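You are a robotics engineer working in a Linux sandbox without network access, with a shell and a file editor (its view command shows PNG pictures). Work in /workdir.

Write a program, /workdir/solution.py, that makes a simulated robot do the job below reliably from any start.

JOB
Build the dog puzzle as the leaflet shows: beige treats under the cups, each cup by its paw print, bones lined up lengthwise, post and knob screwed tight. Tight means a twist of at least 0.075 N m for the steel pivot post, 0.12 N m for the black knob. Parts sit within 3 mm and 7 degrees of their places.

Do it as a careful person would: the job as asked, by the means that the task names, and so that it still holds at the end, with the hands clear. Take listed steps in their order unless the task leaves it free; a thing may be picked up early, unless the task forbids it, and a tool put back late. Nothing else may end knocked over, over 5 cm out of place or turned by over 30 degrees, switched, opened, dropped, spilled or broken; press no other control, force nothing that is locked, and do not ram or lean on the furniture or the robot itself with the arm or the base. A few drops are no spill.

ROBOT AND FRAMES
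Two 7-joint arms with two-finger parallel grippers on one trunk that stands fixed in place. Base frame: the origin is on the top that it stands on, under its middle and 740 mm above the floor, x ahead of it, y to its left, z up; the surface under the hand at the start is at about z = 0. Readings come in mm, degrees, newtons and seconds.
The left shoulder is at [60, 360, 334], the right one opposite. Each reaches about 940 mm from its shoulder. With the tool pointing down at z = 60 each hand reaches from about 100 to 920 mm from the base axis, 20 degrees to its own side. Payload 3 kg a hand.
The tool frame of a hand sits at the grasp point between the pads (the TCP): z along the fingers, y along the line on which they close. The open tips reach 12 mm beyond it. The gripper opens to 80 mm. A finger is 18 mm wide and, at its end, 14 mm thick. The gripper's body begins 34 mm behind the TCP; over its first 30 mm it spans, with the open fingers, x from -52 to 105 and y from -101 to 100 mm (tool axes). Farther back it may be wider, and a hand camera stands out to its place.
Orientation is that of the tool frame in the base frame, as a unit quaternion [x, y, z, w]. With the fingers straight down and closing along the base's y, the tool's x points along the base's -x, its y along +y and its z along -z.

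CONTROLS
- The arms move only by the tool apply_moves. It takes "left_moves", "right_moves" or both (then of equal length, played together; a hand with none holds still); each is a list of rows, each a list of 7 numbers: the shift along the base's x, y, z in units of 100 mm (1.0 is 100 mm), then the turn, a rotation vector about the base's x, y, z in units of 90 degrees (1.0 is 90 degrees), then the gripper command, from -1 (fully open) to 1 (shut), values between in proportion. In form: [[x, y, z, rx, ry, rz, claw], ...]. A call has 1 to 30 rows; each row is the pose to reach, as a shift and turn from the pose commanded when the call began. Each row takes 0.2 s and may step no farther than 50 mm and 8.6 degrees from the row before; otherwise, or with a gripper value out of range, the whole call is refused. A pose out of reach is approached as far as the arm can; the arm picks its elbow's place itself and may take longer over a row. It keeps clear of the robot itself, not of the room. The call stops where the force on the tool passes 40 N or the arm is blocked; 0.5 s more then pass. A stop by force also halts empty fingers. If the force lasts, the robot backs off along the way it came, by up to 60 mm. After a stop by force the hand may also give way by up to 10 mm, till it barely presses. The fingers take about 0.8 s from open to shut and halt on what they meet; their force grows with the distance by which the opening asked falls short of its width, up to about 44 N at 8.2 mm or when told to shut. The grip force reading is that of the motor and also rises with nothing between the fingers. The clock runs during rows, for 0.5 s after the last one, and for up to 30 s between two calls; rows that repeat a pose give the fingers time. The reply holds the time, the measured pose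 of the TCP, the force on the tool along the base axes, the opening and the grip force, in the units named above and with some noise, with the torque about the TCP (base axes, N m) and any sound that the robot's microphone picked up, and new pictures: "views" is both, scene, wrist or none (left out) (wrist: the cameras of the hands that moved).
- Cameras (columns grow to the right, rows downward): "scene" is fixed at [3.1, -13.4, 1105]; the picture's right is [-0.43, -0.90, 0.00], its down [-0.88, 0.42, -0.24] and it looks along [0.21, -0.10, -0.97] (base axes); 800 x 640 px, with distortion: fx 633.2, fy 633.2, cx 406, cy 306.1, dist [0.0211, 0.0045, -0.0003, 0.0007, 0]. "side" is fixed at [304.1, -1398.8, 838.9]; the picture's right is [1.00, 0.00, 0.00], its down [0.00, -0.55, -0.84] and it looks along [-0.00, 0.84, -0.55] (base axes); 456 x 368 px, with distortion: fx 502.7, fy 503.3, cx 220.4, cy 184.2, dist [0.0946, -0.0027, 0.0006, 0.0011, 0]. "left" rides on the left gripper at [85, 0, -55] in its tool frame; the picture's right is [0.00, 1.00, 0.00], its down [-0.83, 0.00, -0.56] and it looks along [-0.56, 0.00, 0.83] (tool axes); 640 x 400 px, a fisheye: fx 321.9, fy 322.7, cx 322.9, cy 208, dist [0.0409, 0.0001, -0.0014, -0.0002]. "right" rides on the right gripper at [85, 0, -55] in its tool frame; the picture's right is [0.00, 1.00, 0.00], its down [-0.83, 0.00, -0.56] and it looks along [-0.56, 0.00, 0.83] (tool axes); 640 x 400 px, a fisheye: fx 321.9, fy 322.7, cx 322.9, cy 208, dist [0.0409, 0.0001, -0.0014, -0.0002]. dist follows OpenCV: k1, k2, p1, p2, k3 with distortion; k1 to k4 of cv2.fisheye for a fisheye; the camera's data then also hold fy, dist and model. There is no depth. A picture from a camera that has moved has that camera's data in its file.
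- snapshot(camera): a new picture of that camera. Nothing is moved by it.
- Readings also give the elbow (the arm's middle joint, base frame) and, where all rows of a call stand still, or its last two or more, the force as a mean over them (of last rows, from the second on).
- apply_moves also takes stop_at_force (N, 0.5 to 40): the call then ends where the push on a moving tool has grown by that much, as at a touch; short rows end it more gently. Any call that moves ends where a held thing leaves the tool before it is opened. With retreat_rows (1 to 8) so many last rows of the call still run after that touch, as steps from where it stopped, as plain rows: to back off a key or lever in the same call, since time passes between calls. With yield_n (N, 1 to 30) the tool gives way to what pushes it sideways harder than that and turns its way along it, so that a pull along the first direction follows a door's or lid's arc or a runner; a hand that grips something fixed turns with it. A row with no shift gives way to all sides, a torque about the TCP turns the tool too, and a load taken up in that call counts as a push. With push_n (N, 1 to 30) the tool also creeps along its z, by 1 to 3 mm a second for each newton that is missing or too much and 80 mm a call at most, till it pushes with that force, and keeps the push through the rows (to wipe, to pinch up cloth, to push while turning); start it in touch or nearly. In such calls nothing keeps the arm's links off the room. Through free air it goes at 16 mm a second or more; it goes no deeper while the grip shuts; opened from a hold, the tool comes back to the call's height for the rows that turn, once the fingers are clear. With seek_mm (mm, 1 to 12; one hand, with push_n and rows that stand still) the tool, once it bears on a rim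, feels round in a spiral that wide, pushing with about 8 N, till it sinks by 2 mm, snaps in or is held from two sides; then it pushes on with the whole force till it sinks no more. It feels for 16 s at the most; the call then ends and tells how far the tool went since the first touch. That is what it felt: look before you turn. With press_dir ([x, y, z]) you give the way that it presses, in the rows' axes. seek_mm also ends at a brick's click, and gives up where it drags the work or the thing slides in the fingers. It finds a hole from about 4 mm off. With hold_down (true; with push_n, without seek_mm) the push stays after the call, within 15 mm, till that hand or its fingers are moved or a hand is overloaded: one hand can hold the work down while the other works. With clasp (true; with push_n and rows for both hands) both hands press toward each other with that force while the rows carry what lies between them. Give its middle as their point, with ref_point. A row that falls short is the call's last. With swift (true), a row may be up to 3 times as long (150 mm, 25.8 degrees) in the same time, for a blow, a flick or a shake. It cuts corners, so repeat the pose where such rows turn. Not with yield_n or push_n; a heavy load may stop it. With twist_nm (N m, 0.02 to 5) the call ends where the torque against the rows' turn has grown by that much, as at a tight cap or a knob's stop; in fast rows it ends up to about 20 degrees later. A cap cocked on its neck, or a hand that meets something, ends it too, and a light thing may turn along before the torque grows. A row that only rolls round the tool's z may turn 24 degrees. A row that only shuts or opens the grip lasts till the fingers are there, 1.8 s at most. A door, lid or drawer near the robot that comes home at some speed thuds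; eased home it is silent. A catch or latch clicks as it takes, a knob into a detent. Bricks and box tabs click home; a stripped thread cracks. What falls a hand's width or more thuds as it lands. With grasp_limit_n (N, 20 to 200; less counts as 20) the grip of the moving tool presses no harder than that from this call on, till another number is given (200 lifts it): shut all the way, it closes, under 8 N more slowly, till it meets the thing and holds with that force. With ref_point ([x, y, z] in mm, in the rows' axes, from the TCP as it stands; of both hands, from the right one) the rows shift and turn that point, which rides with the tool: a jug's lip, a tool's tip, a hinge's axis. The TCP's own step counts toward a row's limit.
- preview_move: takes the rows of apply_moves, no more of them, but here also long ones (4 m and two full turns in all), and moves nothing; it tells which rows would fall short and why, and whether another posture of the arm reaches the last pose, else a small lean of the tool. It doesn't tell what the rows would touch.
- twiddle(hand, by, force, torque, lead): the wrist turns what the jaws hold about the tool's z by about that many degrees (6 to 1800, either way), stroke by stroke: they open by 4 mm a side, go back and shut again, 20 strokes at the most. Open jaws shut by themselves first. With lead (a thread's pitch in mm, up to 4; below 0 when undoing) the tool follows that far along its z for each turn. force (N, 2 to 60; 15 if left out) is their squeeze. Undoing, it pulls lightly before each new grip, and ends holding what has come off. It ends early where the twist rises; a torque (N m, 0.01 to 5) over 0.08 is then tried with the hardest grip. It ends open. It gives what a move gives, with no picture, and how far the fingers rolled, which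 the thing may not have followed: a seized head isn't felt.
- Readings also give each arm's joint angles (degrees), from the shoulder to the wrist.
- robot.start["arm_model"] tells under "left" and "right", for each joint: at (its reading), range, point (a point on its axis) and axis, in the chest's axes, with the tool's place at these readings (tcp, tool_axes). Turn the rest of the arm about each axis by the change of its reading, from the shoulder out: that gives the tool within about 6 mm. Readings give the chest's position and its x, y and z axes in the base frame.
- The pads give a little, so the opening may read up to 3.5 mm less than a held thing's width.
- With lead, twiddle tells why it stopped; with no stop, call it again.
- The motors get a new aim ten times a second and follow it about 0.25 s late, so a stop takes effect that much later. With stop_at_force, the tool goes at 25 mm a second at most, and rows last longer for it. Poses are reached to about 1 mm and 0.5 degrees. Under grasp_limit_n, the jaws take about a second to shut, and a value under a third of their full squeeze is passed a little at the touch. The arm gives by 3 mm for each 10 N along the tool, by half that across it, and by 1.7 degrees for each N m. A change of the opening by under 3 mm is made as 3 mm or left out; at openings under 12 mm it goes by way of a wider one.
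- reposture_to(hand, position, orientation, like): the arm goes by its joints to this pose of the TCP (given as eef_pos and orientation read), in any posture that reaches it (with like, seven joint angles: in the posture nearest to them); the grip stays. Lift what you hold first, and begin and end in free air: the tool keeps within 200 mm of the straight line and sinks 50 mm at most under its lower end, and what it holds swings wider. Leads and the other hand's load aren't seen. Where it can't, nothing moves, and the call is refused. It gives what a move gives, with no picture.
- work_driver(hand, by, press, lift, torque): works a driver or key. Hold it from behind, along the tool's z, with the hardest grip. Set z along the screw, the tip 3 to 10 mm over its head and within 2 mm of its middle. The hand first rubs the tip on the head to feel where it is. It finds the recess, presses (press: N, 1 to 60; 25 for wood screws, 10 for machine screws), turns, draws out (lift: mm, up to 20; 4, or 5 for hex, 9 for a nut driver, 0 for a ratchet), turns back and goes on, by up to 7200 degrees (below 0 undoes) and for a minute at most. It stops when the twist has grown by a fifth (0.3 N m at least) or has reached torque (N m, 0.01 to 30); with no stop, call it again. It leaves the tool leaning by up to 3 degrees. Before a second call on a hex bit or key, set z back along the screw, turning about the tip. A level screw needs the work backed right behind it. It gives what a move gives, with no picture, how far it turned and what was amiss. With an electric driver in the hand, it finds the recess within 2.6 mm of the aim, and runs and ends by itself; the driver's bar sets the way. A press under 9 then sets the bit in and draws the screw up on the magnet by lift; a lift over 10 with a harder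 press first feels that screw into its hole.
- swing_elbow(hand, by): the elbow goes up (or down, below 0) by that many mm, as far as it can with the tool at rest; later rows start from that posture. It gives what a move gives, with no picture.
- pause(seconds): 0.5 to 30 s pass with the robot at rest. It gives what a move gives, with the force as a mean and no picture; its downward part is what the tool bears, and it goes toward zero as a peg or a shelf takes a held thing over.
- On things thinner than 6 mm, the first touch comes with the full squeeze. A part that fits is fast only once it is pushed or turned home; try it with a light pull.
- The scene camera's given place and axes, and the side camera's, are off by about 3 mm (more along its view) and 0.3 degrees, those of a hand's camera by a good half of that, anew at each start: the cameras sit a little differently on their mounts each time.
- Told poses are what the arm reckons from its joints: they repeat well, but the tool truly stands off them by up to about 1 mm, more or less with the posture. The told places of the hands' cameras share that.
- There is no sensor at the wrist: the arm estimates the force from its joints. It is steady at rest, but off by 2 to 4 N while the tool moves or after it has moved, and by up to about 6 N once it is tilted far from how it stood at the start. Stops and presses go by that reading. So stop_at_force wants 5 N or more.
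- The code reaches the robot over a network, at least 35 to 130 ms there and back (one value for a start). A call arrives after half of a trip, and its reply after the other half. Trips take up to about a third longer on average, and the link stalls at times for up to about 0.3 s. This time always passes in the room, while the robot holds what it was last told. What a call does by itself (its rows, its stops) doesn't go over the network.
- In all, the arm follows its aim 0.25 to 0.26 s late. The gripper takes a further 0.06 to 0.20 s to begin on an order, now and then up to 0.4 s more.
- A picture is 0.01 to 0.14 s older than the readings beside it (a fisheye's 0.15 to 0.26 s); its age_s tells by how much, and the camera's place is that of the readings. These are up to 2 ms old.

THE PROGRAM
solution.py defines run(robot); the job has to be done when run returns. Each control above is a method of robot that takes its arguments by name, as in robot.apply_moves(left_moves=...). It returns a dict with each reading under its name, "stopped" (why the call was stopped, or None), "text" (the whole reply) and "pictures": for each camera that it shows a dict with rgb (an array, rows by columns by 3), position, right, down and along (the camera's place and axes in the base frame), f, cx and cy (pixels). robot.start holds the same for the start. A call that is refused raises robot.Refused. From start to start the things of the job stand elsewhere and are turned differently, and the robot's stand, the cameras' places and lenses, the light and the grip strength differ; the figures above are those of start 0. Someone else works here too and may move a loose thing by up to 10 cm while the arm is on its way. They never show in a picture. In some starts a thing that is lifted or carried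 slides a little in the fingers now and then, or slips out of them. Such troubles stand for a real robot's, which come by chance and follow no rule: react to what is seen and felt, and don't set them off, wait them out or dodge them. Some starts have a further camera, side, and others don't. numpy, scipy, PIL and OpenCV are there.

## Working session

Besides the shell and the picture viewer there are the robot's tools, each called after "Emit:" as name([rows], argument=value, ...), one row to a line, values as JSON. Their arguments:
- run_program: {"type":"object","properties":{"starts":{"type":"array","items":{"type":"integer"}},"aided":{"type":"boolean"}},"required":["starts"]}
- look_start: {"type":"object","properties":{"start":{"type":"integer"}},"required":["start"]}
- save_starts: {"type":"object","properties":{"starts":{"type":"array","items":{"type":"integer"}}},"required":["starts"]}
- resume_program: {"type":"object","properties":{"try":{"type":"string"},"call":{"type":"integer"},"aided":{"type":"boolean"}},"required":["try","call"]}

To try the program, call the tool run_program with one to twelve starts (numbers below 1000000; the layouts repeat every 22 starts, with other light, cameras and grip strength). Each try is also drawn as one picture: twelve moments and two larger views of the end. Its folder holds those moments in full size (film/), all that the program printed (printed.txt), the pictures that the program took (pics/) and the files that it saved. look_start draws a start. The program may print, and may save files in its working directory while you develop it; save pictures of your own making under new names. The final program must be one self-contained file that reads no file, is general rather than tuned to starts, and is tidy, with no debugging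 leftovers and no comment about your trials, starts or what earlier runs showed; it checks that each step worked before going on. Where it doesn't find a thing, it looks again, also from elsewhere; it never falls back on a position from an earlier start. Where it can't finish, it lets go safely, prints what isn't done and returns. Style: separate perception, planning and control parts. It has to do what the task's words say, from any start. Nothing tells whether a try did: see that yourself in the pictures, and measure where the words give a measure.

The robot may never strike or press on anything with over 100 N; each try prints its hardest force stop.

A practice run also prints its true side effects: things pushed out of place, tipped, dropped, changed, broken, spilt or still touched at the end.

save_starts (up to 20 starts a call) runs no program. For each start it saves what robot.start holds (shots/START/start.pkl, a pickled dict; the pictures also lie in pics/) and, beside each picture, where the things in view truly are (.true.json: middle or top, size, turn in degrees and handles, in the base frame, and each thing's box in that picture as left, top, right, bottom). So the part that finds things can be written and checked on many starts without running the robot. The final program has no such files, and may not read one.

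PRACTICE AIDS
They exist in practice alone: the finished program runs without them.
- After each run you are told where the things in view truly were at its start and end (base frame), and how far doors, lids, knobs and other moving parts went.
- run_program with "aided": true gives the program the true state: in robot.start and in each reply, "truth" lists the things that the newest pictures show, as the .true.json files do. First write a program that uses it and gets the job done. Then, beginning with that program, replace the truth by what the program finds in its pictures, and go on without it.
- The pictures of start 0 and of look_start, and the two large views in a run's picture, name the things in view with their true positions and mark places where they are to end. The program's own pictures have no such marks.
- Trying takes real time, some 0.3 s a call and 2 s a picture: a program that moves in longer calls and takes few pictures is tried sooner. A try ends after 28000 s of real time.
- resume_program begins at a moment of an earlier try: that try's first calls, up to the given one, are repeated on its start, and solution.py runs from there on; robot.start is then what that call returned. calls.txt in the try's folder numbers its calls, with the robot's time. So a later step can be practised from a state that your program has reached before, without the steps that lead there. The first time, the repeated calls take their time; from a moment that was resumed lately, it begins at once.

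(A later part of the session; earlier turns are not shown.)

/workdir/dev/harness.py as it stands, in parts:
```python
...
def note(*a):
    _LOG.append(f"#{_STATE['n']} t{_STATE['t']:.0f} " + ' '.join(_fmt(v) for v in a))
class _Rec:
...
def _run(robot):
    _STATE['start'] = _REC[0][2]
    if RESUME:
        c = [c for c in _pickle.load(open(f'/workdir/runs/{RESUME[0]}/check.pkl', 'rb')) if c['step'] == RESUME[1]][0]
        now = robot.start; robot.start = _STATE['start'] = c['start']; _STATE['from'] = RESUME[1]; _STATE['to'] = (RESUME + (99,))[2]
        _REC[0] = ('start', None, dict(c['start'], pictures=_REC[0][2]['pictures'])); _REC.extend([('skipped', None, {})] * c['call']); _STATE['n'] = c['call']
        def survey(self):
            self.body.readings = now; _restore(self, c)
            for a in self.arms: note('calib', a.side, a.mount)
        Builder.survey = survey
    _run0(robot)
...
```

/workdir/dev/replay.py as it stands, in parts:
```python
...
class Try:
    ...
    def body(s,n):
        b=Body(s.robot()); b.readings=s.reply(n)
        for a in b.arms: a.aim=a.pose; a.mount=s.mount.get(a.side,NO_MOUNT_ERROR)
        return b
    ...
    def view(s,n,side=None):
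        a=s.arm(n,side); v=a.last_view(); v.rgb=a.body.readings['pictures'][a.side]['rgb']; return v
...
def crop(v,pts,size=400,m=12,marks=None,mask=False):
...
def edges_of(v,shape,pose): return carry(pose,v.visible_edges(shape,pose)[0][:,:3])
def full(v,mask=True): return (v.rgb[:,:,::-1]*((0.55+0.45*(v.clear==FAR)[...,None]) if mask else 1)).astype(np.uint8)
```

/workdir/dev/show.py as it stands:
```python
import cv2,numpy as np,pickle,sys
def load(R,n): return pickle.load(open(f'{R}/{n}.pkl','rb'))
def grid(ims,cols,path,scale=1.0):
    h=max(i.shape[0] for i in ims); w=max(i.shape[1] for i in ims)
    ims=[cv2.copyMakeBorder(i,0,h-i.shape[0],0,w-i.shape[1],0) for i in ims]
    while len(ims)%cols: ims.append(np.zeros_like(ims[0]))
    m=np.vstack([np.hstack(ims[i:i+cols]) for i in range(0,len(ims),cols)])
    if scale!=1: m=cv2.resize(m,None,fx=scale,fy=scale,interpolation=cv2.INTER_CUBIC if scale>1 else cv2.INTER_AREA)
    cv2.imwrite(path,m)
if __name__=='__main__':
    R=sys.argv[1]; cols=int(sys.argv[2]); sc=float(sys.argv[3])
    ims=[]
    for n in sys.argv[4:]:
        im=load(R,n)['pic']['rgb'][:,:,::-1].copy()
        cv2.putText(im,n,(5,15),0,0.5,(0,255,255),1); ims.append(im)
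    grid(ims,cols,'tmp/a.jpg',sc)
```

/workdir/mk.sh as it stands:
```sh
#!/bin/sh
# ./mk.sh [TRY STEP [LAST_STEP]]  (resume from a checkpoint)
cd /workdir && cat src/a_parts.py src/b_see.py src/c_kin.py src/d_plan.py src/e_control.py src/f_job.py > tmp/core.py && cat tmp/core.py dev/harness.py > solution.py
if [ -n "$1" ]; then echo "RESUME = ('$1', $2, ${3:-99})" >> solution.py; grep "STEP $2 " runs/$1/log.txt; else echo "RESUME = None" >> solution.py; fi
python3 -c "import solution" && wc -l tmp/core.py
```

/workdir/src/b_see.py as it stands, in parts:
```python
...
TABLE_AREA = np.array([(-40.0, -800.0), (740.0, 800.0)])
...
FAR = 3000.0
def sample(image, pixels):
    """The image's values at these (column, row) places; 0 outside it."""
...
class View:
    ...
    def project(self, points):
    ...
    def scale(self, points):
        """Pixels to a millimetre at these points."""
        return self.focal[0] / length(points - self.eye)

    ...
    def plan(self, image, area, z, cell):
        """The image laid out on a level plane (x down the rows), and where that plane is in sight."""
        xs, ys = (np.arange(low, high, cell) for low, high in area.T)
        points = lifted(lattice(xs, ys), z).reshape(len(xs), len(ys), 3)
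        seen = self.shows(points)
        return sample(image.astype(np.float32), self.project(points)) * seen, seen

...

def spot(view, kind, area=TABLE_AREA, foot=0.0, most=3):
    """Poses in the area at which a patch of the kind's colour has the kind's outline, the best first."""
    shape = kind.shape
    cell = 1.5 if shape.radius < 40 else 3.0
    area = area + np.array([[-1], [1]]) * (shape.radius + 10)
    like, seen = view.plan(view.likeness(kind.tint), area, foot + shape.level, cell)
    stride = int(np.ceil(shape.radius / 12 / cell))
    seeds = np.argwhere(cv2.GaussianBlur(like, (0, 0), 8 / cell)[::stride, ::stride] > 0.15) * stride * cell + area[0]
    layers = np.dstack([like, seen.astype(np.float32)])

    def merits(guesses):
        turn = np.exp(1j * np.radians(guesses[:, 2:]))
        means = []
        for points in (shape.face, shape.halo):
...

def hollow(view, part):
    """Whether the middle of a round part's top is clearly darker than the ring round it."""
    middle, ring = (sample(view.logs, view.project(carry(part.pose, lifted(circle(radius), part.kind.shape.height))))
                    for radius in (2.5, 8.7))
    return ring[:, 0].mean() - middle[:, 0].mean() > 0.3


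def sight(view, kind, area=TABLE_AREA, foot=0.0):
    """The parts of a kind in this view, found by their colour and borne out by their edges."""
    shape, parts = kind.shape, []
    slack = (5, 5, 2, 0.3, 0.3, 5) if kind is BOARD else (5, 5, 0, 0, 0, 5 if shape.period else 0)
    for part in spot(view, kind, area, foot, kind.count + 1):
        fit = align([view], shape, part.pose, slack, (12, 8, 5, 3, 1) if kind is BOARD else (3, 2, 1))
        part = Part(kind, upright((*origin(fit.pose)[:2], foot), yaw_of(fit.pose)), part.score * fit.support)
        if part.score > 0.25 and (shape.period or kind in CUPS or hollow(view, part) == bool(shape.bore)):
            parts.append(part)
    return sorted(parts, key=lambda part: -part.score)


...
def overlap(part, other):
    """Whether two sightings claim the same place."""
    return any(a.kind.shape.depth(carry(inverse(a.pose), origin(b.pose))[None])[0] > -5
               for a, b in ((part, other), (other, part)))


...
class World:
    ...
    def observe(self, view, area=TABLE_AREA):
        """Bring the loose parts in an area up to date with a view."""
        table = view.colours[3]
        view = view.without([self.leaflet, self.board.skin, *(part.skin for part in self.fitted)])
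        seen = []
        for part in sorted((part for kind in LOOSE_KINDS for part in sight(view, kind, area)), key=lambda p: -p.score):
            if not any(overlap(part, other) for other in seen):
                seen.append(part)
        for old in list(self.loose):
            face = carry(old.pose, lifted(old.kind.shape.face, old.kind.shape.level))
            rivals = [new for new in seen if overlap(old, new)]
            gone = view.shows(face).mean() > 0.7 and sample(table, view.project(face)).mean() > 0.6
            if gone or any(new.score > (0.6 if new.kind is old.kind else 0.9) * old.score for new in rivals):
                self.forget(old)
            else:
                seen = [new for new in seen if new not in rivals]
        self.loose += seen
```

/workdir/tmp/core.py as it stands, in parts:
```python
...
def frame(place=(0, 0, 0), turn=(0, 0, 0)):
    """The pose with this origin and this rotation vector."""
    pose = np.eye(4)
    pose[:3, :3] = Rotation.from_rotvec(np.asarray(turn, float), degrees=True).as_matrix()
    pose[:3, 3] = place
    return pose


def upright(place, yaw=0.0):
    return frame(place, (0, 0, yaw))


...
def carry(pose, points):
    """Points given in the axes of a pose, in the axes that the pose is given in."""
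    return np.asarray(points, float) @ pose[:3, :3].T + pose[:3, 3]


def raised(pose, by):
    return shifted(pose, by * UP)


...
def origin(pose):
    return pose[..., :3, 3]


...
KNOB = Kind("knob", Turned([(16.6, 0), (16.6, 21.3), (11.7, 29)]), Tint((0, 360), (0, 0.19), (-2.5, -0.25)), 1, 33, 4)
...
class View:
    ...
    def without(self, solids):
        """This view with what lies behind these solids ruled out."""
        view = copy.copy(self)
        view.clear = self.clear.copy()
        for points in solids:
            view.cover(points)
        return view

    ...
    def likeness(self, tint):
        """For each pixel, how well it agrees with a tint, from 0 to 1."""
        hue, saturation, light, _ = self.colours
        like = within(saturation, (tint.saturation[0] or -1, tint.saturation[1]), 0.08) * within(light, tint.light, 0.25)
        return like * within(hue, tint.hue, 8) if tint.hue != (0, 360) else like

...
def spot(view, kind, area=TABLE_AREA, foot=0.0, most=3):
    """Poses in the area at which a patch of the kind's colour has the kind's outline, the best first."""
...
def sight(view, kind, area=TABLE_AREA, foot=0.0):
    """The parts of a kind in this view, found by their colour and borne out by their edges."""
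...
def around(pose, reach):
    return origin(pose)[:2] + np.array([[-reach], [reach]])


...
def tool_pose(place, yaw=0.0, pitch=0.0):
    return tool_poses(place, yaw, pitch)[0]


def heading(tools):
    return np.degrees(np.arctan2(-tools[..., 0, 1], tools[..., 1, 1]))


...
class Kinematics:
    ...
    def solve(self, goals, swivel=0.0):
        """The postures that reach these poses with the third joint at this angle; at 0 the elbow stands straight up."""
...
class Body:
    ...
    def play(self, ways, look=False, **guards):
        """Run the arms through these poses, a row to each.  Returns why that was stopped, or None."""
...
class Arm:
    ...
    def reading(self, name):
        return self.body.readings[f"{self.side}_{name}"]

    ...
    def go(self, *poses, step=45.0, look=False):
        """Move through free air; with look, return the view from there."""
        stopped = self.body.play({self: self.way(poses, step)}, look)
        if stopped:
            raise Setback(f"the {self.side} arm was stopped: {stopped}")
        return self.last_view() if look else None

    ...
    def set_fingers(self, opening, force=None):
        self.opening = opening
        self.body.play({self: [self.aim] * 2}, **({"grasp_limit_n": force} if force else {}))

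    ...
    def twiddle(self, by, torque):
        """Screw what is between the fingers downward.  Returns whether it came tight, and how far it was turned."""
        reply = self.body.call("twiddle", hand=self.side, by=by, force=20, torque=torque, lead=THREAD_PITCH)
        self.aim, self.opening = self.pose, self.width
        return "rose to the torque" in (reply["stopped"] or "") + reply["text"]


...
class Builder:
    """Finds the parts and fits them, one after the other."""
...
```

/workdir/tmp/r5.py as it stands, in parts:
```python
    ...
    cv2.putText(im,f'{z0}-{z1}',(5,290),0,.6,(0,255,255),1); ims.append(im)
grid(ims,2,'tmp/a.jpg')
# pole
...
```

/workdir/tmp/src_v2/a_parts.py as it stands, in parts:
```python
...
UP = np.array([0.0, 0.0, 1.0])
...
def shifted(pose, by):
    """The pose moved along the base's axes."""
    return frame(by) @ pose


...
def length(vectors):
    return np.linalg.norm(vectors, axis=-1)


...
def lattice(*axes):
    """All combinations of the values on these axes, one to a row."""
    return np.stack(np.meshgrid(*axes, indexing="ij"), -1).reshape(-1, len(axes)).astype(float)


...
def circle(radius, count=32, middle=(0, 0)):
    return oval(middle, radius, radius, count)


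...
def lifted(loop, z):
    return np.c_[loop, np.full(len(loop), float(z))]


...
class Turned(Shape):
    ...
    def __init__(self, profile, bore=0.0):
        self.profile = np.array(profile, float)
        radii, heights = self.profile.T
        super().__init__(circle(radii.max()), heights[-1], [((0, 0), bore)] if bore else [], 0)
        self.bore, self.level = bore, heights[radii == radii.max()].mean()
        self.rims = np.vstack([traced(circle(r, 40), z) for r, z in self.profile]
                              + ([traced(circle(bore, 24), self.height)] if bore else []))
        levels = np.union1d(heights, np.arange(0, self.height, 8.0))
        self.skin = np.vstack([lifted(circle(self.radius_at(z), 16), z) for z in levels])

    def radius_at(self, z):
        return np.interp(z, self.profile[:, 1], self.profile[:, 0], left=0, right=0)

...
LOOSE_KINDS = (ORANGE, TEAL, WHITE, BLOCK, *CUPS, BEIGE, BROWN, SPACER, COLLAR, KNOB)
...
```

View /workdir/runs/017_start10/film.png

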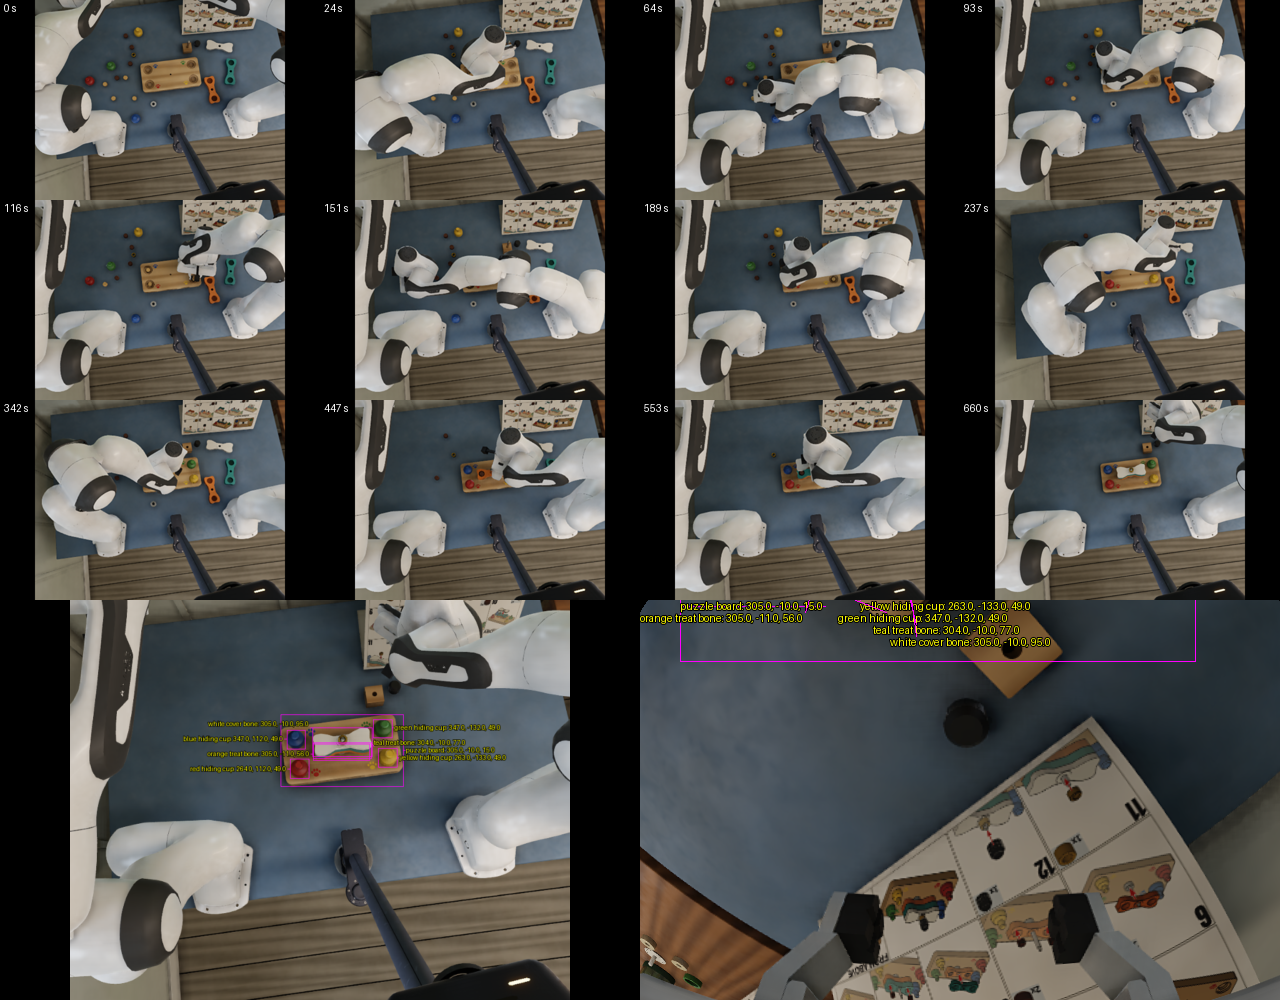

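```bash
cd /workdir && grep -E "seen|bottom" runs/017_start10/log.txt | awk '{print}' | cut -c1-100 | head -24; python3 - <<'E'
import sys; sys.path.insert(0,'dev')
from replay import *
T=Try('017_start10')
v=T.view(313)
import pickle
c=pickle.load(open(T.R+'/check.pkl','rb'))[-1]
leaf=c['world']['leaflet']; print(leaf[:40:4])
pose=upright((472.2,-189.3,0))
v2=v.without([leaf])
print([(origin(p.pose),p.score) for p in spot(v,KNOB,around(pose,130))])
print([(origin(p.pose),p.score) for p in sight(v,KNOB,around(pose,130))])
print([(origin(p.pose),p.score) for p in sight(v2,KNOB,around(pose,130))])
im=[crop(v,carry(pose,KNOB.shape.skin),420,m=25,marks=[edges_of(v,KNOB.shape,pose)]),full(v2),(v.likeness(KNOB.tint)*255).astype(np.uint8)[...,None].repeat(3,2)]
cv2.imwrite('tmp/a.jpg',grid(im,3))
E
```

```text
#20 t60 seen [199.7 205.4 0.0] 0.83 2.29 False
#23 t64 bottom [199.6 205.3 -0.0] 0.82 1.00 [-0.2 0.0 15.7]
#35 t81 seen [323.9 243.9 0.0] 0.84 2.29 False
#38 t85 bottom [323.8 243.9 0.1] 0.81 1.00 [0.1 -0.3 15.3]
#50 t104 seen [214.6 321.3 0.0] 0.63 0.45 False
#53 t107 bottom [214.5 321.6 1.0] 0.80 1.00 [-10.5 0.0 14.6]
#65 t126 seen [302.1 360.5 0.0] 0.83 0.24 False
#68 t130 bottom [302.1 360.6 0.1] 0.78 1.00 [0.1 0.0 16.0]
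#80 t152 seen [331.2 444.3 0.0] 0.57 0.79 False
#83 t156 bottom [331.2 444.4 -0.1] 0.74 1.00 [19.2 -0.3 43.7]
#95 t175 seen [87.5 209.8 0.0] 0.56 0.78 False
#98 t179 bottom [87.3 210.2 -0.4] 0.82 1.00 [12.4 0.6 46.6]
#113 t204 seen [587.4 141.2 0.0] 0.66 1.55 False
#116 t208 bottom [587.7 141.3 -0.3] 0.85 0.97 [-0.2 0.5 45.2]
#128 t226 seen [402.3 317.5 0.0] 0.71 0.84 False
#131 t230 bottom [402.8 317.6 -1.0] 0.88 0.95 [-6.8 -0.2 47.0]
#143 t249 seen [449.1 -125.6 6.2] 1.00 0.00 False
#148 t256 bottom [449.4 -125.3 4.5] 0.59 0.74 [0.2 0.4 85.5]
#166 t354 seen [154.4 105.2 0.0] 0.88 2.75 False
#169 t358 bottom [154.2 105.2 0.3] 0.93 1.00 [0.5 0.2 14.7]
#184 t384 seen [192.0 -226.8 0.0] 0.82 1.00 False
#187 t388 bottom [191.8 -226.7 -0.2] 0.90 0.77 [-0.5 0.0 17.5]
#202 t415 seen [402.5 208.0 0.0] 0.89 1.36 False
#205 t419 bottom [402.5 208.2 -0.1] 0.73 1.00 [-0.1 0.5 16.0]
[[ 645. -545.    0.]
 [ 525. -505.    0.]
 [ 525. -465.    0.]
 [ 525. -425.    0.]
 [ 530. -385.    0.]
 [ 530. -345.    0.]
 [ 535. -305.    0.]
 [ 535. -265.    0.]
 [ 535. -225.    0.]
 [ 540. -185.    0.]]
[(array([ 477.6, -194.9,    0. ]), np.float32(0.67803013)), (array([ 618.6, -282.9,    0. ]), np.float32(0.48181313)), (array([ 471.6, -182.9,    0. ]), np.float32(0.60875))]
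[]
[(array([ 472.02, -182.76,    0.  ]), np.float64(0.28256897202559883))]Traceback (most recent call last):
  File "<stdin>", line 14, in <module>
TypeError: grid() missing 1 required positional argument: 'path'
```

View /workdir/tmp/a.jpg

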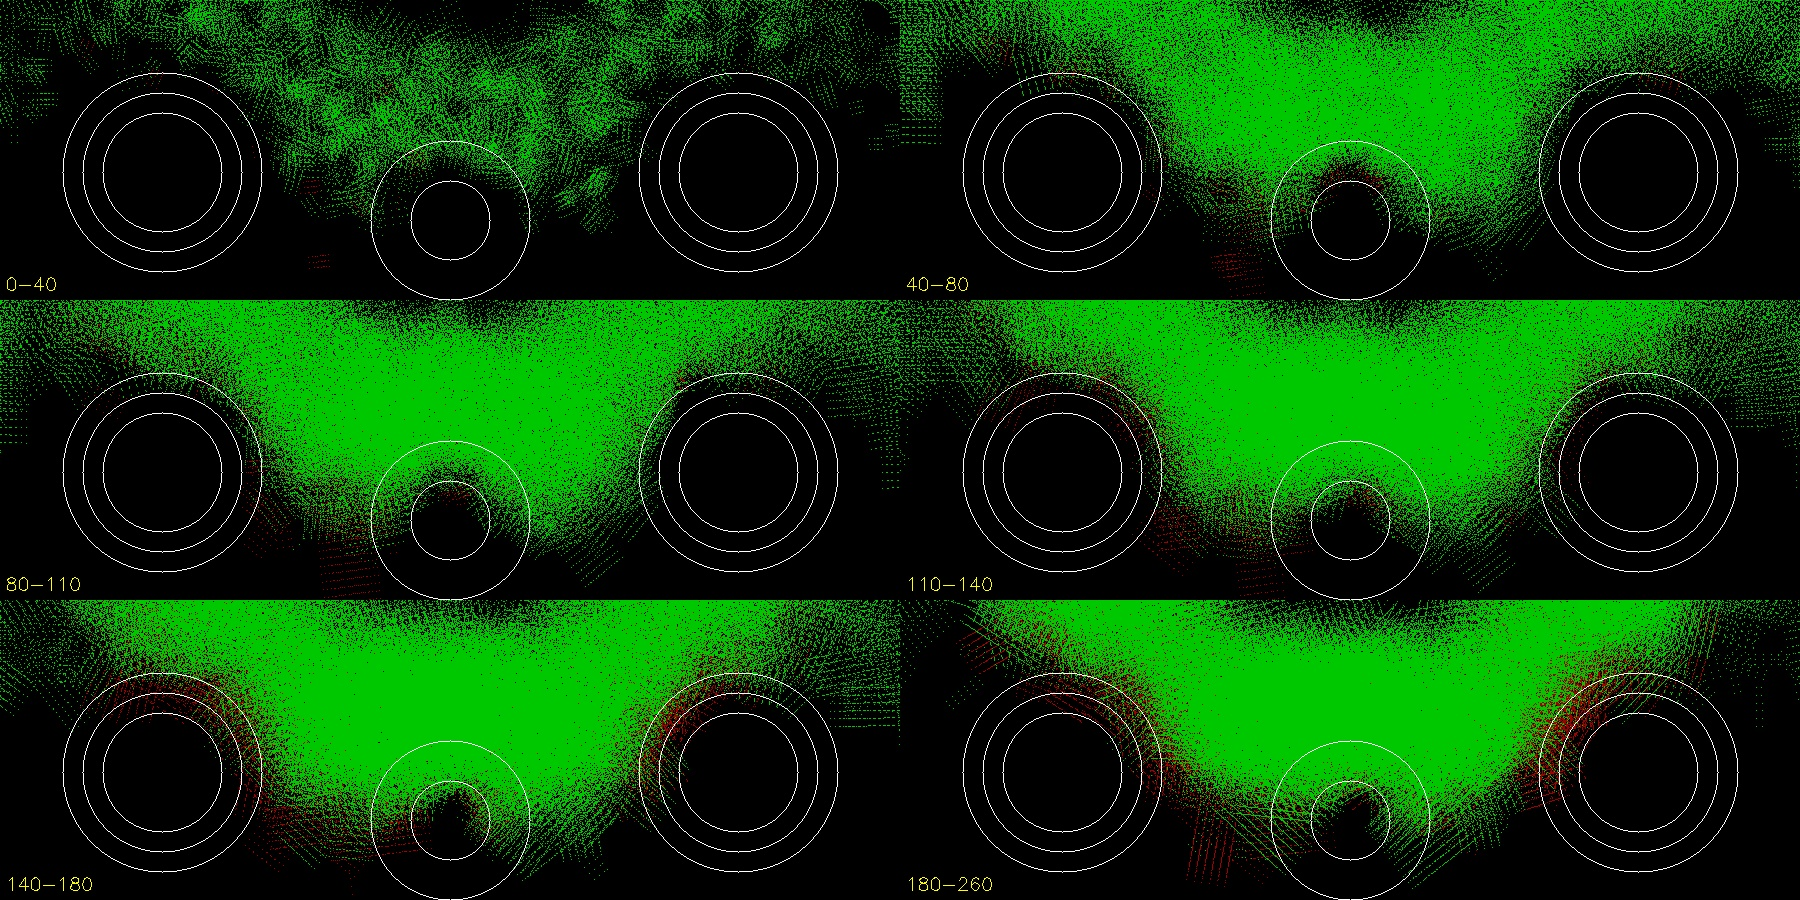

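```bash
cd /workdir && grep -n "def grid" -A12 dev/show.py; cat > /tmp/k.py <<'E'
import sys; sys.path.insert(0,'dev')
from replay import *
T=Try('017_start10')
v=T.view(313)
c=pickle.load(open(T.R+'/check.pkl','rb'))[-1]
leaf=c['world']['leaflet']
pose=upright((472.2,-189.3,0))
v2=v.without([leaf])
im=[crop(v,carry(pose,KNOB.shape.skin),400,m=25,marks=[edges_of(v,KNOB.shape,pose)]),crop(v,carry(pose,KNOB.shape.skin),400,m=25),full(v2),(v.likeness(KNOB.tint)*255).astype(np.uint8)[...,None].repeat(3,2)]
grid(im,2,'tmp/a.jpg')
E
python3 /tmp/k.py
```

```text
3:def grid(ims,cols,path,scale=1.0):
4-    h=max(i.shape[0] for i in ims); w=max(i.shape[1] for i in ims)
5-    ims=[cv2.copyMakeBorder(i,0,h-i.shape[0],0,w-i.shape[1],0) for i in ims]
6-    while len(ims)%cols: ims.append(np.zeros_like(ims[0]))
7-    m=np.vstack([np.hstack(ims[i:i+cols]) for i in range(0,len(ims),cols)])
8-    if scale!=1: m=cv2.resize(m,None,fx=scale,fy=scale,interpolation=cv2.INTER_CUBIC if scale>1 else cv2.INTER_AREA)
9-    cv2.imwrite(path,m)
10-if __name__=='__main__':
11-    R=sys.argv[1]; cols=int(sys.argv[2]); sc=float(sys.argv[3])
12-    ims=[]
13-    for n in sys.argv[4:]:
14-        im=load(R,n)['pic']['rgb'][:,:,::-1].copy()
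15-        cv2.putText(im,n,(5,15),0,0.5,(0,255,255),1); ims.append(im)
```

View /workdir/tmp/a.jpg

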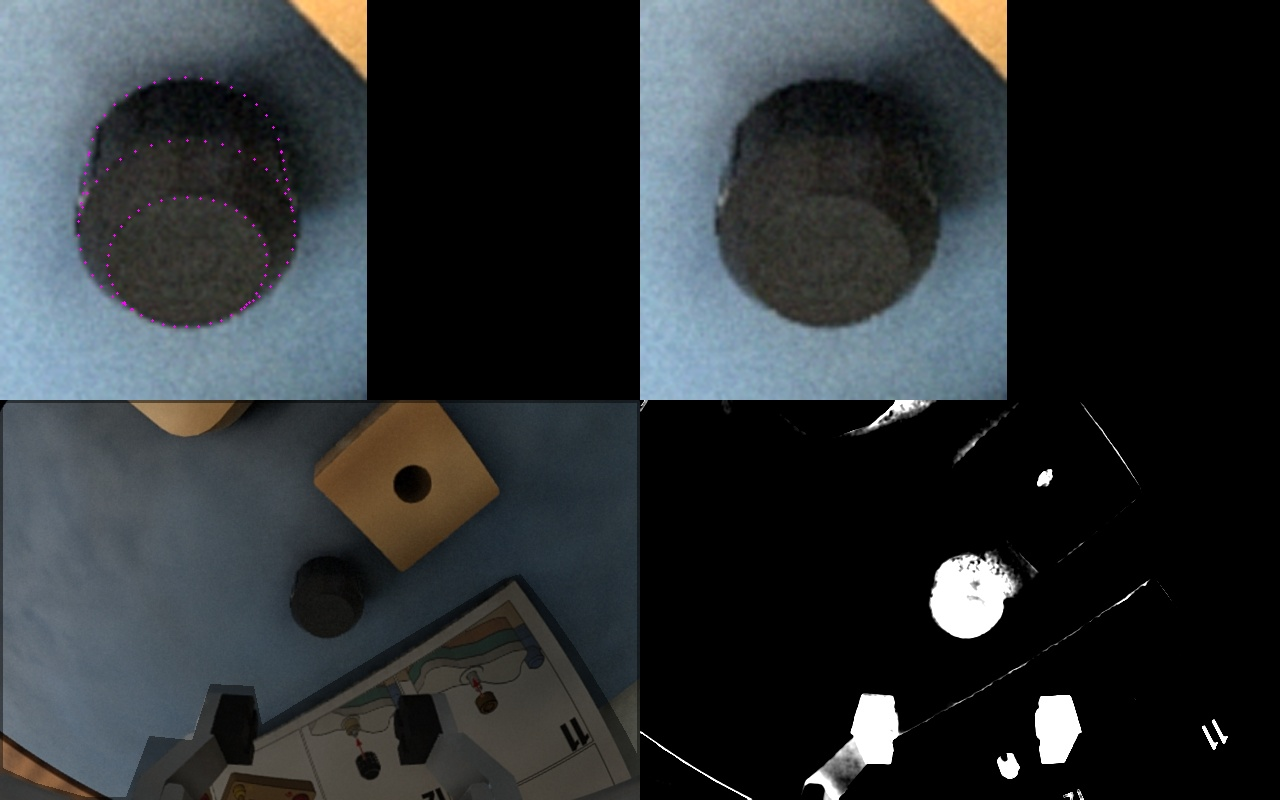

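```bash
cd /workdir && python3 - <<'E'
s=open('src/a_parts.py').read()
s=s.replace('''        self.skin = np.vstack([lifted(circle(self.radius_at(z), 16), z) for z in levels])
''','''        self.skin = np.vstack([lifted(circle(self.radius_at(z), 16), z) for z in levels])
        self.rings = np.array([lifted(circle(r, 24), z) for r, z in self.profile])
''')
open('src/a_parts.py','w').write(s)
s=open('src/b_see.py').read()
s=s.replace('''def hollow(view, part):''','''def match_silhouette(view, like, shape, pose, reach):
    """Slide a round part over its support till its silhouette covers the like pixels best.  Returns the merit and the pose."""
    rings = view.project(carry(pose, shape.rings))
    middle = carry(pose, shape.height / 2 * UP)
    rim, span = (int(np.clip(size * view.scale(middle), 2, 50)) for size in (5, reach))
    corner = np.floor(rings.min((0, 1))).astype(int) - rim - 2
    size = np.minimum(np.ptp(rings, axis=(0, 1)).astype(int), 400) + 2 * rim + 6
    face = np.zeros(size[::-1], np.uint8)
    for piece in zip(rings, rings[1:]):
        cv2.fillConvexPoly(face, cv2.convexHull(np.rint(8 * (np.vstack(piece) - corner)).astype(np.int32)), 1, shift=3)
    halo = (cv2.distanceTransform(1 - face, cv2.DIST_L2, 3) <= rim + 1) - cv2.dilate(face, np.ones((3, 3)))
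    pixels = lattice(*(np.arange(-span, count + span) for count in size[::-1]))[:, ::-1] + corner
    seen = sample(view.clear, pixels) > length(middle - view.eye)
    layers = [layer.reshape(size[::-1] + 2 * span).astype(np.float32) for layer in (sample(like, pixels) * seen, seen)]
    (inside, inside_seen), (outside, outside_seen) = (
        [cv2.matchTemplate(layer, (mask / mask.sum()).astype(np.float32), cv2.TM_CCORR) for layer in layers] for mask in (face, halo))
    _, merit, _, best = cv2.minMaxLoc(inside / np.maximum(inside_seen, 0.75) - outside - 0.3 * (1 - outside_seen))
    slopes = view.project(middle + np.eye(3)[:2]) - view.project(middle)
    return merit, shifted(pose, (*np.linalg.solve(slopes.T, np.subtract(best, span)), 0))


def hollow(view, part):''')
s=s.replace('''    for part in spot(view, kind, area, foot, kind.count + 1):
        fit =''','''    like = view.likeness(kind.tint).astype(np.float32)
    for part in spot(view, like, kind, area, foot, kind.count + 1):
        if not shape.period:
            part.score, part.pose = match_silhouette(view, like, shape, part.pose, 10)
        fit =''')
s=s.replace("def spot(view, kind, area=TABLE_AREA, foot=0.0, most=3):","def spot(view, like, kind, area, foot, most):")
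s=s.replace("view.plan(view.likeness(kind.tint), area, foot + shape.level, cell)","view.plan(like, area, foot + shape.level, cell)")
s=s.replace('''            if not any(overlap(part, other) for other in seen):''','''            behind_leaflet = length(self.leaflet[:, :2] - origin(part.pose)[:2]).min(initial=FAR) < 12
            if not behind_leaflet and not any(overlap(part, other) for other in seen):''')
open('src/b_see.py','w').write(s)
E
./mk.sh 017_start10 18; cat > /tmp/k.py <<'E'
import sys,time; sys.path.insert(0,'dev')
from replay import *
T=Try('017_start10')
KN={k.name:k for k in LOOSE_KINDS}
kind=None
for l in T.log:
    m=re.search(r'plan ([a-z ]+) \[([^\]]*)\]',l)
    if m: kind,pos=m[1],np.array(m[2].split(),float)
    if ' seen ' in l and kind!='post':
        n=int(l.split()[0][1:]); v=T.view(n); t=time.time()
        r=sight(v,KN[kind],around(upright(pos),40))
        print(kind,l.split('seen')[1][:26],[(origin(p.pose)[:2],round(float(p.score),2)) for p in r],f'{time.time()-t:.2f}')
        if n>314: break
E
python3 /tmp/k.py
```

```text
#311 t589 STEP 18 knob
1649 tmp/core.py
beige treat  [199.7 205.4 0.0] 0.83 2. [(array([199.6 , 205.35]), 0.74)] 0.11
beige treat  [323.9 243.9 0.0] 0.84 2. [(array([323.82, 243.94]), 0.82)] 0.06
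beige treat  [214.6 321.3 0.0] 0.63 0. [(array([214.6 , 321.25]), 0.61)] 0.06
beige treat  [302.1 360.5 0.0] 0.83 0. [(array([302.11, 360.54]), 0.79)] 0.06
red cup  [331.2 444.3 0.0] 0.57 0. [(array([331.15, 444.32]), 0.73)] 0.10
blue cup  [87.5 209.8 0.0] 0.56 0.7 [(array([ 87.41, 209.87]), 0.76)] 0.10
yellow cup  [587.4 141.2 0.0] 0.66 1. [(array([587.49, 141.15]), 0.72)] 0.07
green cup  [402.3 317.5 0.0] 0.71 0. [(array([402.34, 317.5 ]), 0.68)] 0.07
spacer  [154.4 105.2 0.0] 0.88 2. [(array([154.38, 105.3 ]), 0.8)] 0.06
orange bone  [192.0 -226.8 0.0] 0.82 1 [(array([ 191.89, -226.75]), 0.83)] 0.07
brown treat  [402.5 208.0 0.0] 0.89 1. [(array([402.44, 208.05]), 0.77)] 0.06
brown treat  [500.2 189.0 0.0] 0.87 0. [(array([500.1, 189. ]), 0.71)] 0.06
teal bone  [281.5 -347.3 0.0] 0.86 0 [(array([ 281.6 , -347.36]), 0.86)] 0.06
brown treat  [328.9 291.6 0.0] 0.90 1. [(array([328.87, 291.64]), 0.74)] 0.06
brown treat  [574.9 216.4 0.0] 0.85 0. [(array([574.86, 216.48]), 0.67)] 0.06
white bone  [439.7 -314.3 0.0] 0.77 0 [(array([ 439.7 , -314.27]), 0.77)] 0.10
collar  [451.7 182.9 0.0] 0.84 0. [(array([451.65, 183.01]), 0.7)] 0.06
knob  [639.2 -194.4 0.0] 0.34 1 [(array([ 472.57, -189.17]), 0.63), (array([ 472.57, -189.19]), 0.62)] 0.09
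knob  [639.2 -194.4 0.0] 0.34 1 [(array([ 472.57, -189.  ]), 0.65), (array([ 472.57, -189.  ]), 0.63)] 0.08
```

Emit:
resume_program(try="017_start10", call=311, aided=true)

```text
start 10: the program ran to its end; ended at 781 s after 22 calls; force stops 0; side effects: none; picture: runs/018_start10/film.png
truly, at the start (base frame, mm): puzzle board middle [305.0, -10.0, 15.0], turned -90.0 degrees; beige dog treat middle [201.0, 206.0, 8.0], turned -42.0 degrees; red hiding cup middle [332.0, 444.0, 26.0], turned -38.0 degrees; beige dog treat middle [215.0, 321.0, 8.0], turned 99.0 degrees; blue hiding cup middle [88.0, 210.0, 26.0], turned 8.0 degrees; beige dog treat middle [325.0, 244.0, 8.0], turned -16.0 degrees; yellow hiding cup middle [588.0, 141.0, 26.0], turned -73.0 degrees; beige dog treat middle [302.0, 360.0, 8.0], turned -121.0 degrees; green hiding cup middle [402.0, 318.0, 26.0], turned -161.0 degrees; orange treat bone middle [192.0, -226.0, 11.0], turned -175.0 degrees; brown dog treat middle [403.0, 208.0, 8.0], turned 80.0 degrees; brown dog treat middle [330.0, 292.0, 8.0], turned 160.0 degrees; teal treat bone middle [281.0, -347.0, 11.0], turned 166.0 degrees; brown dog treat middle [501.0, 189.0, 8.0], turned 121.0 degrees; brown dog treat middle [576.0, 216.0, 8.0], turned 162.0 degrees; white cover bone middle [440.0, -314.0, 8.0], turned -106.0 degrees
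truly, at the end (base frame, mm): puzzle board middle [304.0, -10.0, 15.0], turned -90.0 degrees; beige dog treat middle [265.0, 110.0, 22.0], turned -55.0 degrees; red hiding cup middle [263.0, 112.0, 49.0], turned -8.0 degrees; beige dog treat middle [262.0, -133.0, 22.0], turned 144.0 degrees; blue hiding cup middle [346.0, 112.0, 49.0], turned -22.0 degrees; beige dog treat middle [346.0, 110.0, 22.0], turned -48.0 degrees; yellow hiding cup middle [263.0, -133.0, 49.0], turned -163.0 degrees; beige dog treat middle [346.0, -133.0, 22.0], turned -92.0 degrees; green hiding cup middle [346.0, -133.0, 49.0], turned -177.0 degrees; orange treat bone middle [305.0, -11.0, 56.0], turned -90.0 degrees; brown dog treat middle [305.0, 39.0, 56.0], turned 95.0 degrees; brown dog treat middle [303.0, 38.0, 77.0], turned 101.0 degrees; teal treat bone middle [304.0, -11.0, 77.0], turned 90.0 degrees; brown dog treat middle [305.0, -63.0, 57.0], turned -164.0 degrees; brown dog treat middle [303.0, -63.0, 78.0], turned 88.0 degrees; white cover bone middle [304.0, -10.0, 95.0], turned -89.0 degrees
```

```bash
cd /workdir && cat runs/018_start10/log.txt | cut -c1-200; ls runs/018_start10 runs/018_start10/pics; python3 - <<'E'
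import pickle
r=pickle.load(open('/workdir/runs/018_start10/rec.pkl','rb'))
for n,(a,kw,rep) in enumerate(r):
    if a=='twiddle': print(n,[l for l in rep['text'].split('\n') if not l.startswith(('left','chest')) and 'elbow' not in l and 'joint' not in l])
E
```

```text
#311 t0 calib left [-0.6 -0.8 -3.7 0.0 -0.1 -0.0]
#311 t0 calib right [-0.7 -0.5 1.2 -0.1 -0.0 -0.0]
#311 t0 STEP 18 knob
#311 t0 plan knob [472.2 -189.3 0.0] right 6.64 -45.00 Grip(pitch=0, offset=0, width=33) [22.6 11.5 -0.1 147.5 0.2 20.9 67.3] -30.00 direct
#313 t593 seen [472.5 -188.8 0.0] 0.65 0.61 False
#316 t598 bottom [472.5 -188.9 -0.1] 0.76 1.00 [-0.3 0.3 16.2]
#317 t599 grip 33.60 29.70
#321 t604 held [0.2 -0.6 -0.5] [0.1 0.1 0.0] 0.96 0.77 33.60
#321 t604 base board [0.3 -0.3 0.4] -0.02 0.96 0.42
#323 t608 lower True 1.99 [0.2 -0.3 2.0] [0.4 1.0 -0.7]
#326 t662 twiddle False 720.00 None [304.4 -9.8 139.2] -30.49 [37.3 0.9 17.6 151.9 -0.4 26.5 85.8]
#327 t713 twiddle False 720.00 None [304.5 -10.0 136.0] -30.49 [32.3 1.6 22.6 151.5 -2.5 26.9 87.6]
#328 t774 twiddle True 675.00 the twist at the wrist rose to the torque asked for [304.4 -10.0 132.7] 29.07 [28.9 2.4 25.8 151.3 -2.8 26.8 28.1]
#331 t777 rest knob [-1.0 -0.4 -0.4] 0.00 0.97 1.00
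#333 t780 END real 255.41 cpu 1.98
runs/018_start10:
calls.txt
check.pkl
film
film.png
log.txt
pics
printed.txt
rec.pkl
solution.py

runs/018_start10/pics:
355_right.json
355_right.png
357_right.json
357_right.png
360_right.json
360_right.png
365_right.json
365_right.png
378_right.json
378_right.png
326 ['time_s: 661.6', 'right_eef_pos: [304.4, -9.8, 139.2]', 'right_orientation: [0.263, 0.965, 0.006, 0.001]', 'right_wrist_force: [0.0, 0.2, -1.2]', 'right_mean force: [0.01, 0.11, -1.07]', 'right_torque: [0.07, 0.15, 0.0]', 'right_gripper_width: 51.5', 'right_finger_force: 0.0', 'fingers rolled: 720.0', 'strokes: 5']
327 ['time_s: 713.2', 'right_eef_pos: [304.5, -10.0, 136.0]', 'right_orientation: [0.263, 0.965, -0.001, 0.004]', 'right_wrist_force: [1.4, 1.2, -1.1]', 'right_mean force: [1.42, 1.2, -1.1]', 'right_torque: [0.02, 0.15, 0.02]', 'right_gripper_width: 51.5', 'right_finger_force: 0.1', 'fingers rolled: 720.0', 'strokes: 5']
328 ['time_s: 773.6', 'right_eef_pos: [304.4, -10.0, 132.7]', 'right_orientation: [-0.251, 0.968, -0.003, 0.0]', 'right_wrist_force: [1.1, 0.7, -0.5]', 'right_mean force: [1.13, 0.65, -0.39]', 'right_torque: [0.02, 0.19, -0.09]', 'right_gripper_width: 50.9', 'right_finger_force: 0.1', 'fingers rolled: 675.0', 'strokes: 6', 'stopped: the twist at the wrist rose to the torque asked for']
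```

```bash
cd /workdir && cat > dev/e11.py <<'E'
def run(robot):
    b = Builder(robot); b.survey(); arm = b.arms[1]; arm.aim = arm.pose; arm.opening = arm.width
    def rd(tag): note(tag, heading(arm.pose), arm.reading('torque')[2]*1000, arm.width, b.body.readings['stopped'], b.body.readings.get('fingers rolled'), [l for l in b.body.readings['text'].split('\n') if 'sound' in l or 'hear' in l])
    rd('start')
    arm.twiddle(60, 0.2); rd('again')
    arm.twiddle(60, 0.2); rd('again')
    arm.set_fingers(0, 200); rd('grip')
    for d in [-2]*6+[2]*18:
        b.body.play({arm: [arm.aim @ frame(turn=(0,0,-d))]*3}); rd(f'turn {d}')
    arm.set_fingers(50); arm.go(raised(arm.aim, 70))
    for h in (0,):
        arm.go(tool_pose((250,-150,170), 30, -10), look=True)
E
cat tmp/core.py dev/e11.py dev/harness.py > solution.py; echo "RESUME=('018_start10',18,18)" >> solution.py; head -3 runs/018_start10/calls.txt; grep twiddle runs/018_start10/calls.txt; python3 -c "import solution"
```

```text
1 1.2 s apply_moves
2 3.1 s apply_moves
3 5.1 s apply_moves
158 307.3 s twiddle
159 341.6 s twiddle
326 661.6 s twiddle
327 713.2 s twiddle
328 773.6 s twiddle
```

Emit:
resume_program(try="018_start10", call=328)

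```text
start 10: the program ran to its end; ended at 833 s after 30 calls; force stops 0; side effects: none; picture: runs/019_start10/film.png
truly, at the start (base frame, mm): puzzle board middle [305.0, -10.0, 15.0], turned -90.0 degrees; beige dog treat middle [201.0, 206.0, 8.0], turned -42.0 degrees; red hiding cup middle [332.0, 444.0, 26.0], turned -38.0 degrees; beige dog treat middle [215.0, 321.0, 8.0], turned 99.0 degrees; blue hiding cup middle [88.0, 210.0, 26.0], turned 8.0 degrees; beige dog treat middle [325.0, 244.0, 8.0], turned -16.0 degrees; yellow hiding cup middle [588.0, 141.0, 26.0], turned -73.0 degrees; beige dog treat middle [302.0, 360.0, 8.0], turned -121.0 degrees; green hiding cup middle [402.0, 318.0, 26.0], turned -161.0 degrees; orange treat bone middle [192.0, -226.0, 11.0], turned -175.0 degrees; brown dog treat middle [403.0, 208.0, 8.0], turned 80.0 degrees; brown dog treat middle [330.0, 292.0, 8.0], turned 160.0 degrees; teal treat bone middle [281.0, -347.0, 11.0], turned 166.0 degrees; brown dog treat middle [501.0, 189.0, 8.0], turned 121.0 degrees; brown dog treat middle [576.0, 216.0, 8.0], turned 162.0 degrees; white cover bone middle [440.0, -314.0, 8.0], turned -106.0 degrees
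truly, at the end (base frame, mm): puzzle board middle [304.0, -10.0, 15.0], turned -90.0 degrees; red hiding cup middle [263.0, 112.0, 49.0], turned -8.0 degrees; blue hiding cup middle [346.0, 112.0, 49.0], turned -22.0 degrees; yellow hiding cup middle [263.0, -133.0, 49.0], turned -163.0 degrees; green hiding cup middle [346.0, -133.0, 49.0], turned -177.0 degrees; orange treat bone middle [305.0, -11.0, 56.0], turned -90.0 degrees; teal treat bone middle [304.0, -11.0, 77.0], turned 90.0 degrees; white cover bone middle [304.0, -10.0, 95.0], turned -89.0 degrees; brass collar middle [305.0, -11.0, 110.0], turned -3.0 degrees; steel pivot post middle [304.0, -10.0, 73.0], turned -56.0 degrees; black knob middle [304.0, -10.0, 133.0], turned -117.0 degrees; leaflet middle [628.0, -324.0, 133.0], turned -93.0 degrees
```

```bash
cd /workdir && cat runs/019_start10/log.txt | cut -c1-160; ls runs/019_start10/pics
```

```text
#311 t0 calib left [-0.6 -0.8 -3.7 0.0 -0.1 -0.0]
#311 t0 calib right [-0.7 -0.5 1.2 -0.1 -0.0 -0.0]
#311 t0 start 29.07 -90.00 50.90 the twist at the wrist rose to the torque asked for 675.00 []
#312 t787 again 20.73 -100.00 52.60 the twist at the wrist rose to the torque asked for 2.00 []
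#313 t800 again 11.93 60.00 51.90 the twist at the wrist rose to the torque asked for 2.00 []
#314 t801 grip 11.93 80.00 33.80 None None []
#315 t802 turn -2 9.87 120.00 33.80 None None []
#316 t804 turn -2 8.95 640.00 33.80 None None []
#317 t805 turn -2 6.77 480.00 34.00 None None []
#318 t806 turn -2 4.70 400.00 34.00 None None []
#319 t807 turn -2 2.75 450.00 34.00 None None []
#320 t808 turn -2 0.57 450.00 33.80 None None []
#321 t809 turn 2 1.26 -190.00 33.80 None None []
#322 t810 turn 2 3.44 -220.00 33.80 None None []
#323 t812 turn 2 5.50 -300.00 33.80 None None []
#324 t813 turn 2 7.57 -290.00 33.80 None None []
#325 t814 turn 2 9.40 -250.00 33.80 None None []
#326 t815 turn 2 11.48 -230.00 33.80 None None []
#327 t816 turn 2 13.67 -220.00 33.80 None None []
#328 t817 turn 2 15.63 -200.00 33.80 None None []
#329 t819 turn 2 17.61 -150.00 33.80 None None []
#330 t820 turn 2 19.81 -120.00 33.80 None None []
#331 t821 turn 2 21.79 -100.00 33.80 None None []
#332 t822 turn 2 23.54 -100.00 33.80 None None []
#333 t823 turn 2 25.65 -80.00 33.80 None None []
#334 t824 turn 2 27.41 -80.00 33.80 None None []
#335 t825 turn 2 29.80 -70.00 33.80 None None []
#336 t827 turn 2 31.58 -50.00 33.80 None None []
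#337 t828 turn 2 33.35 -60.00 33.80 None None []
#338 t829 turn 2 35.64 -60.00 33.80 None None []
#341 t833 END real 114.57 cpu 0.24
408_right.json
408_right.png
```

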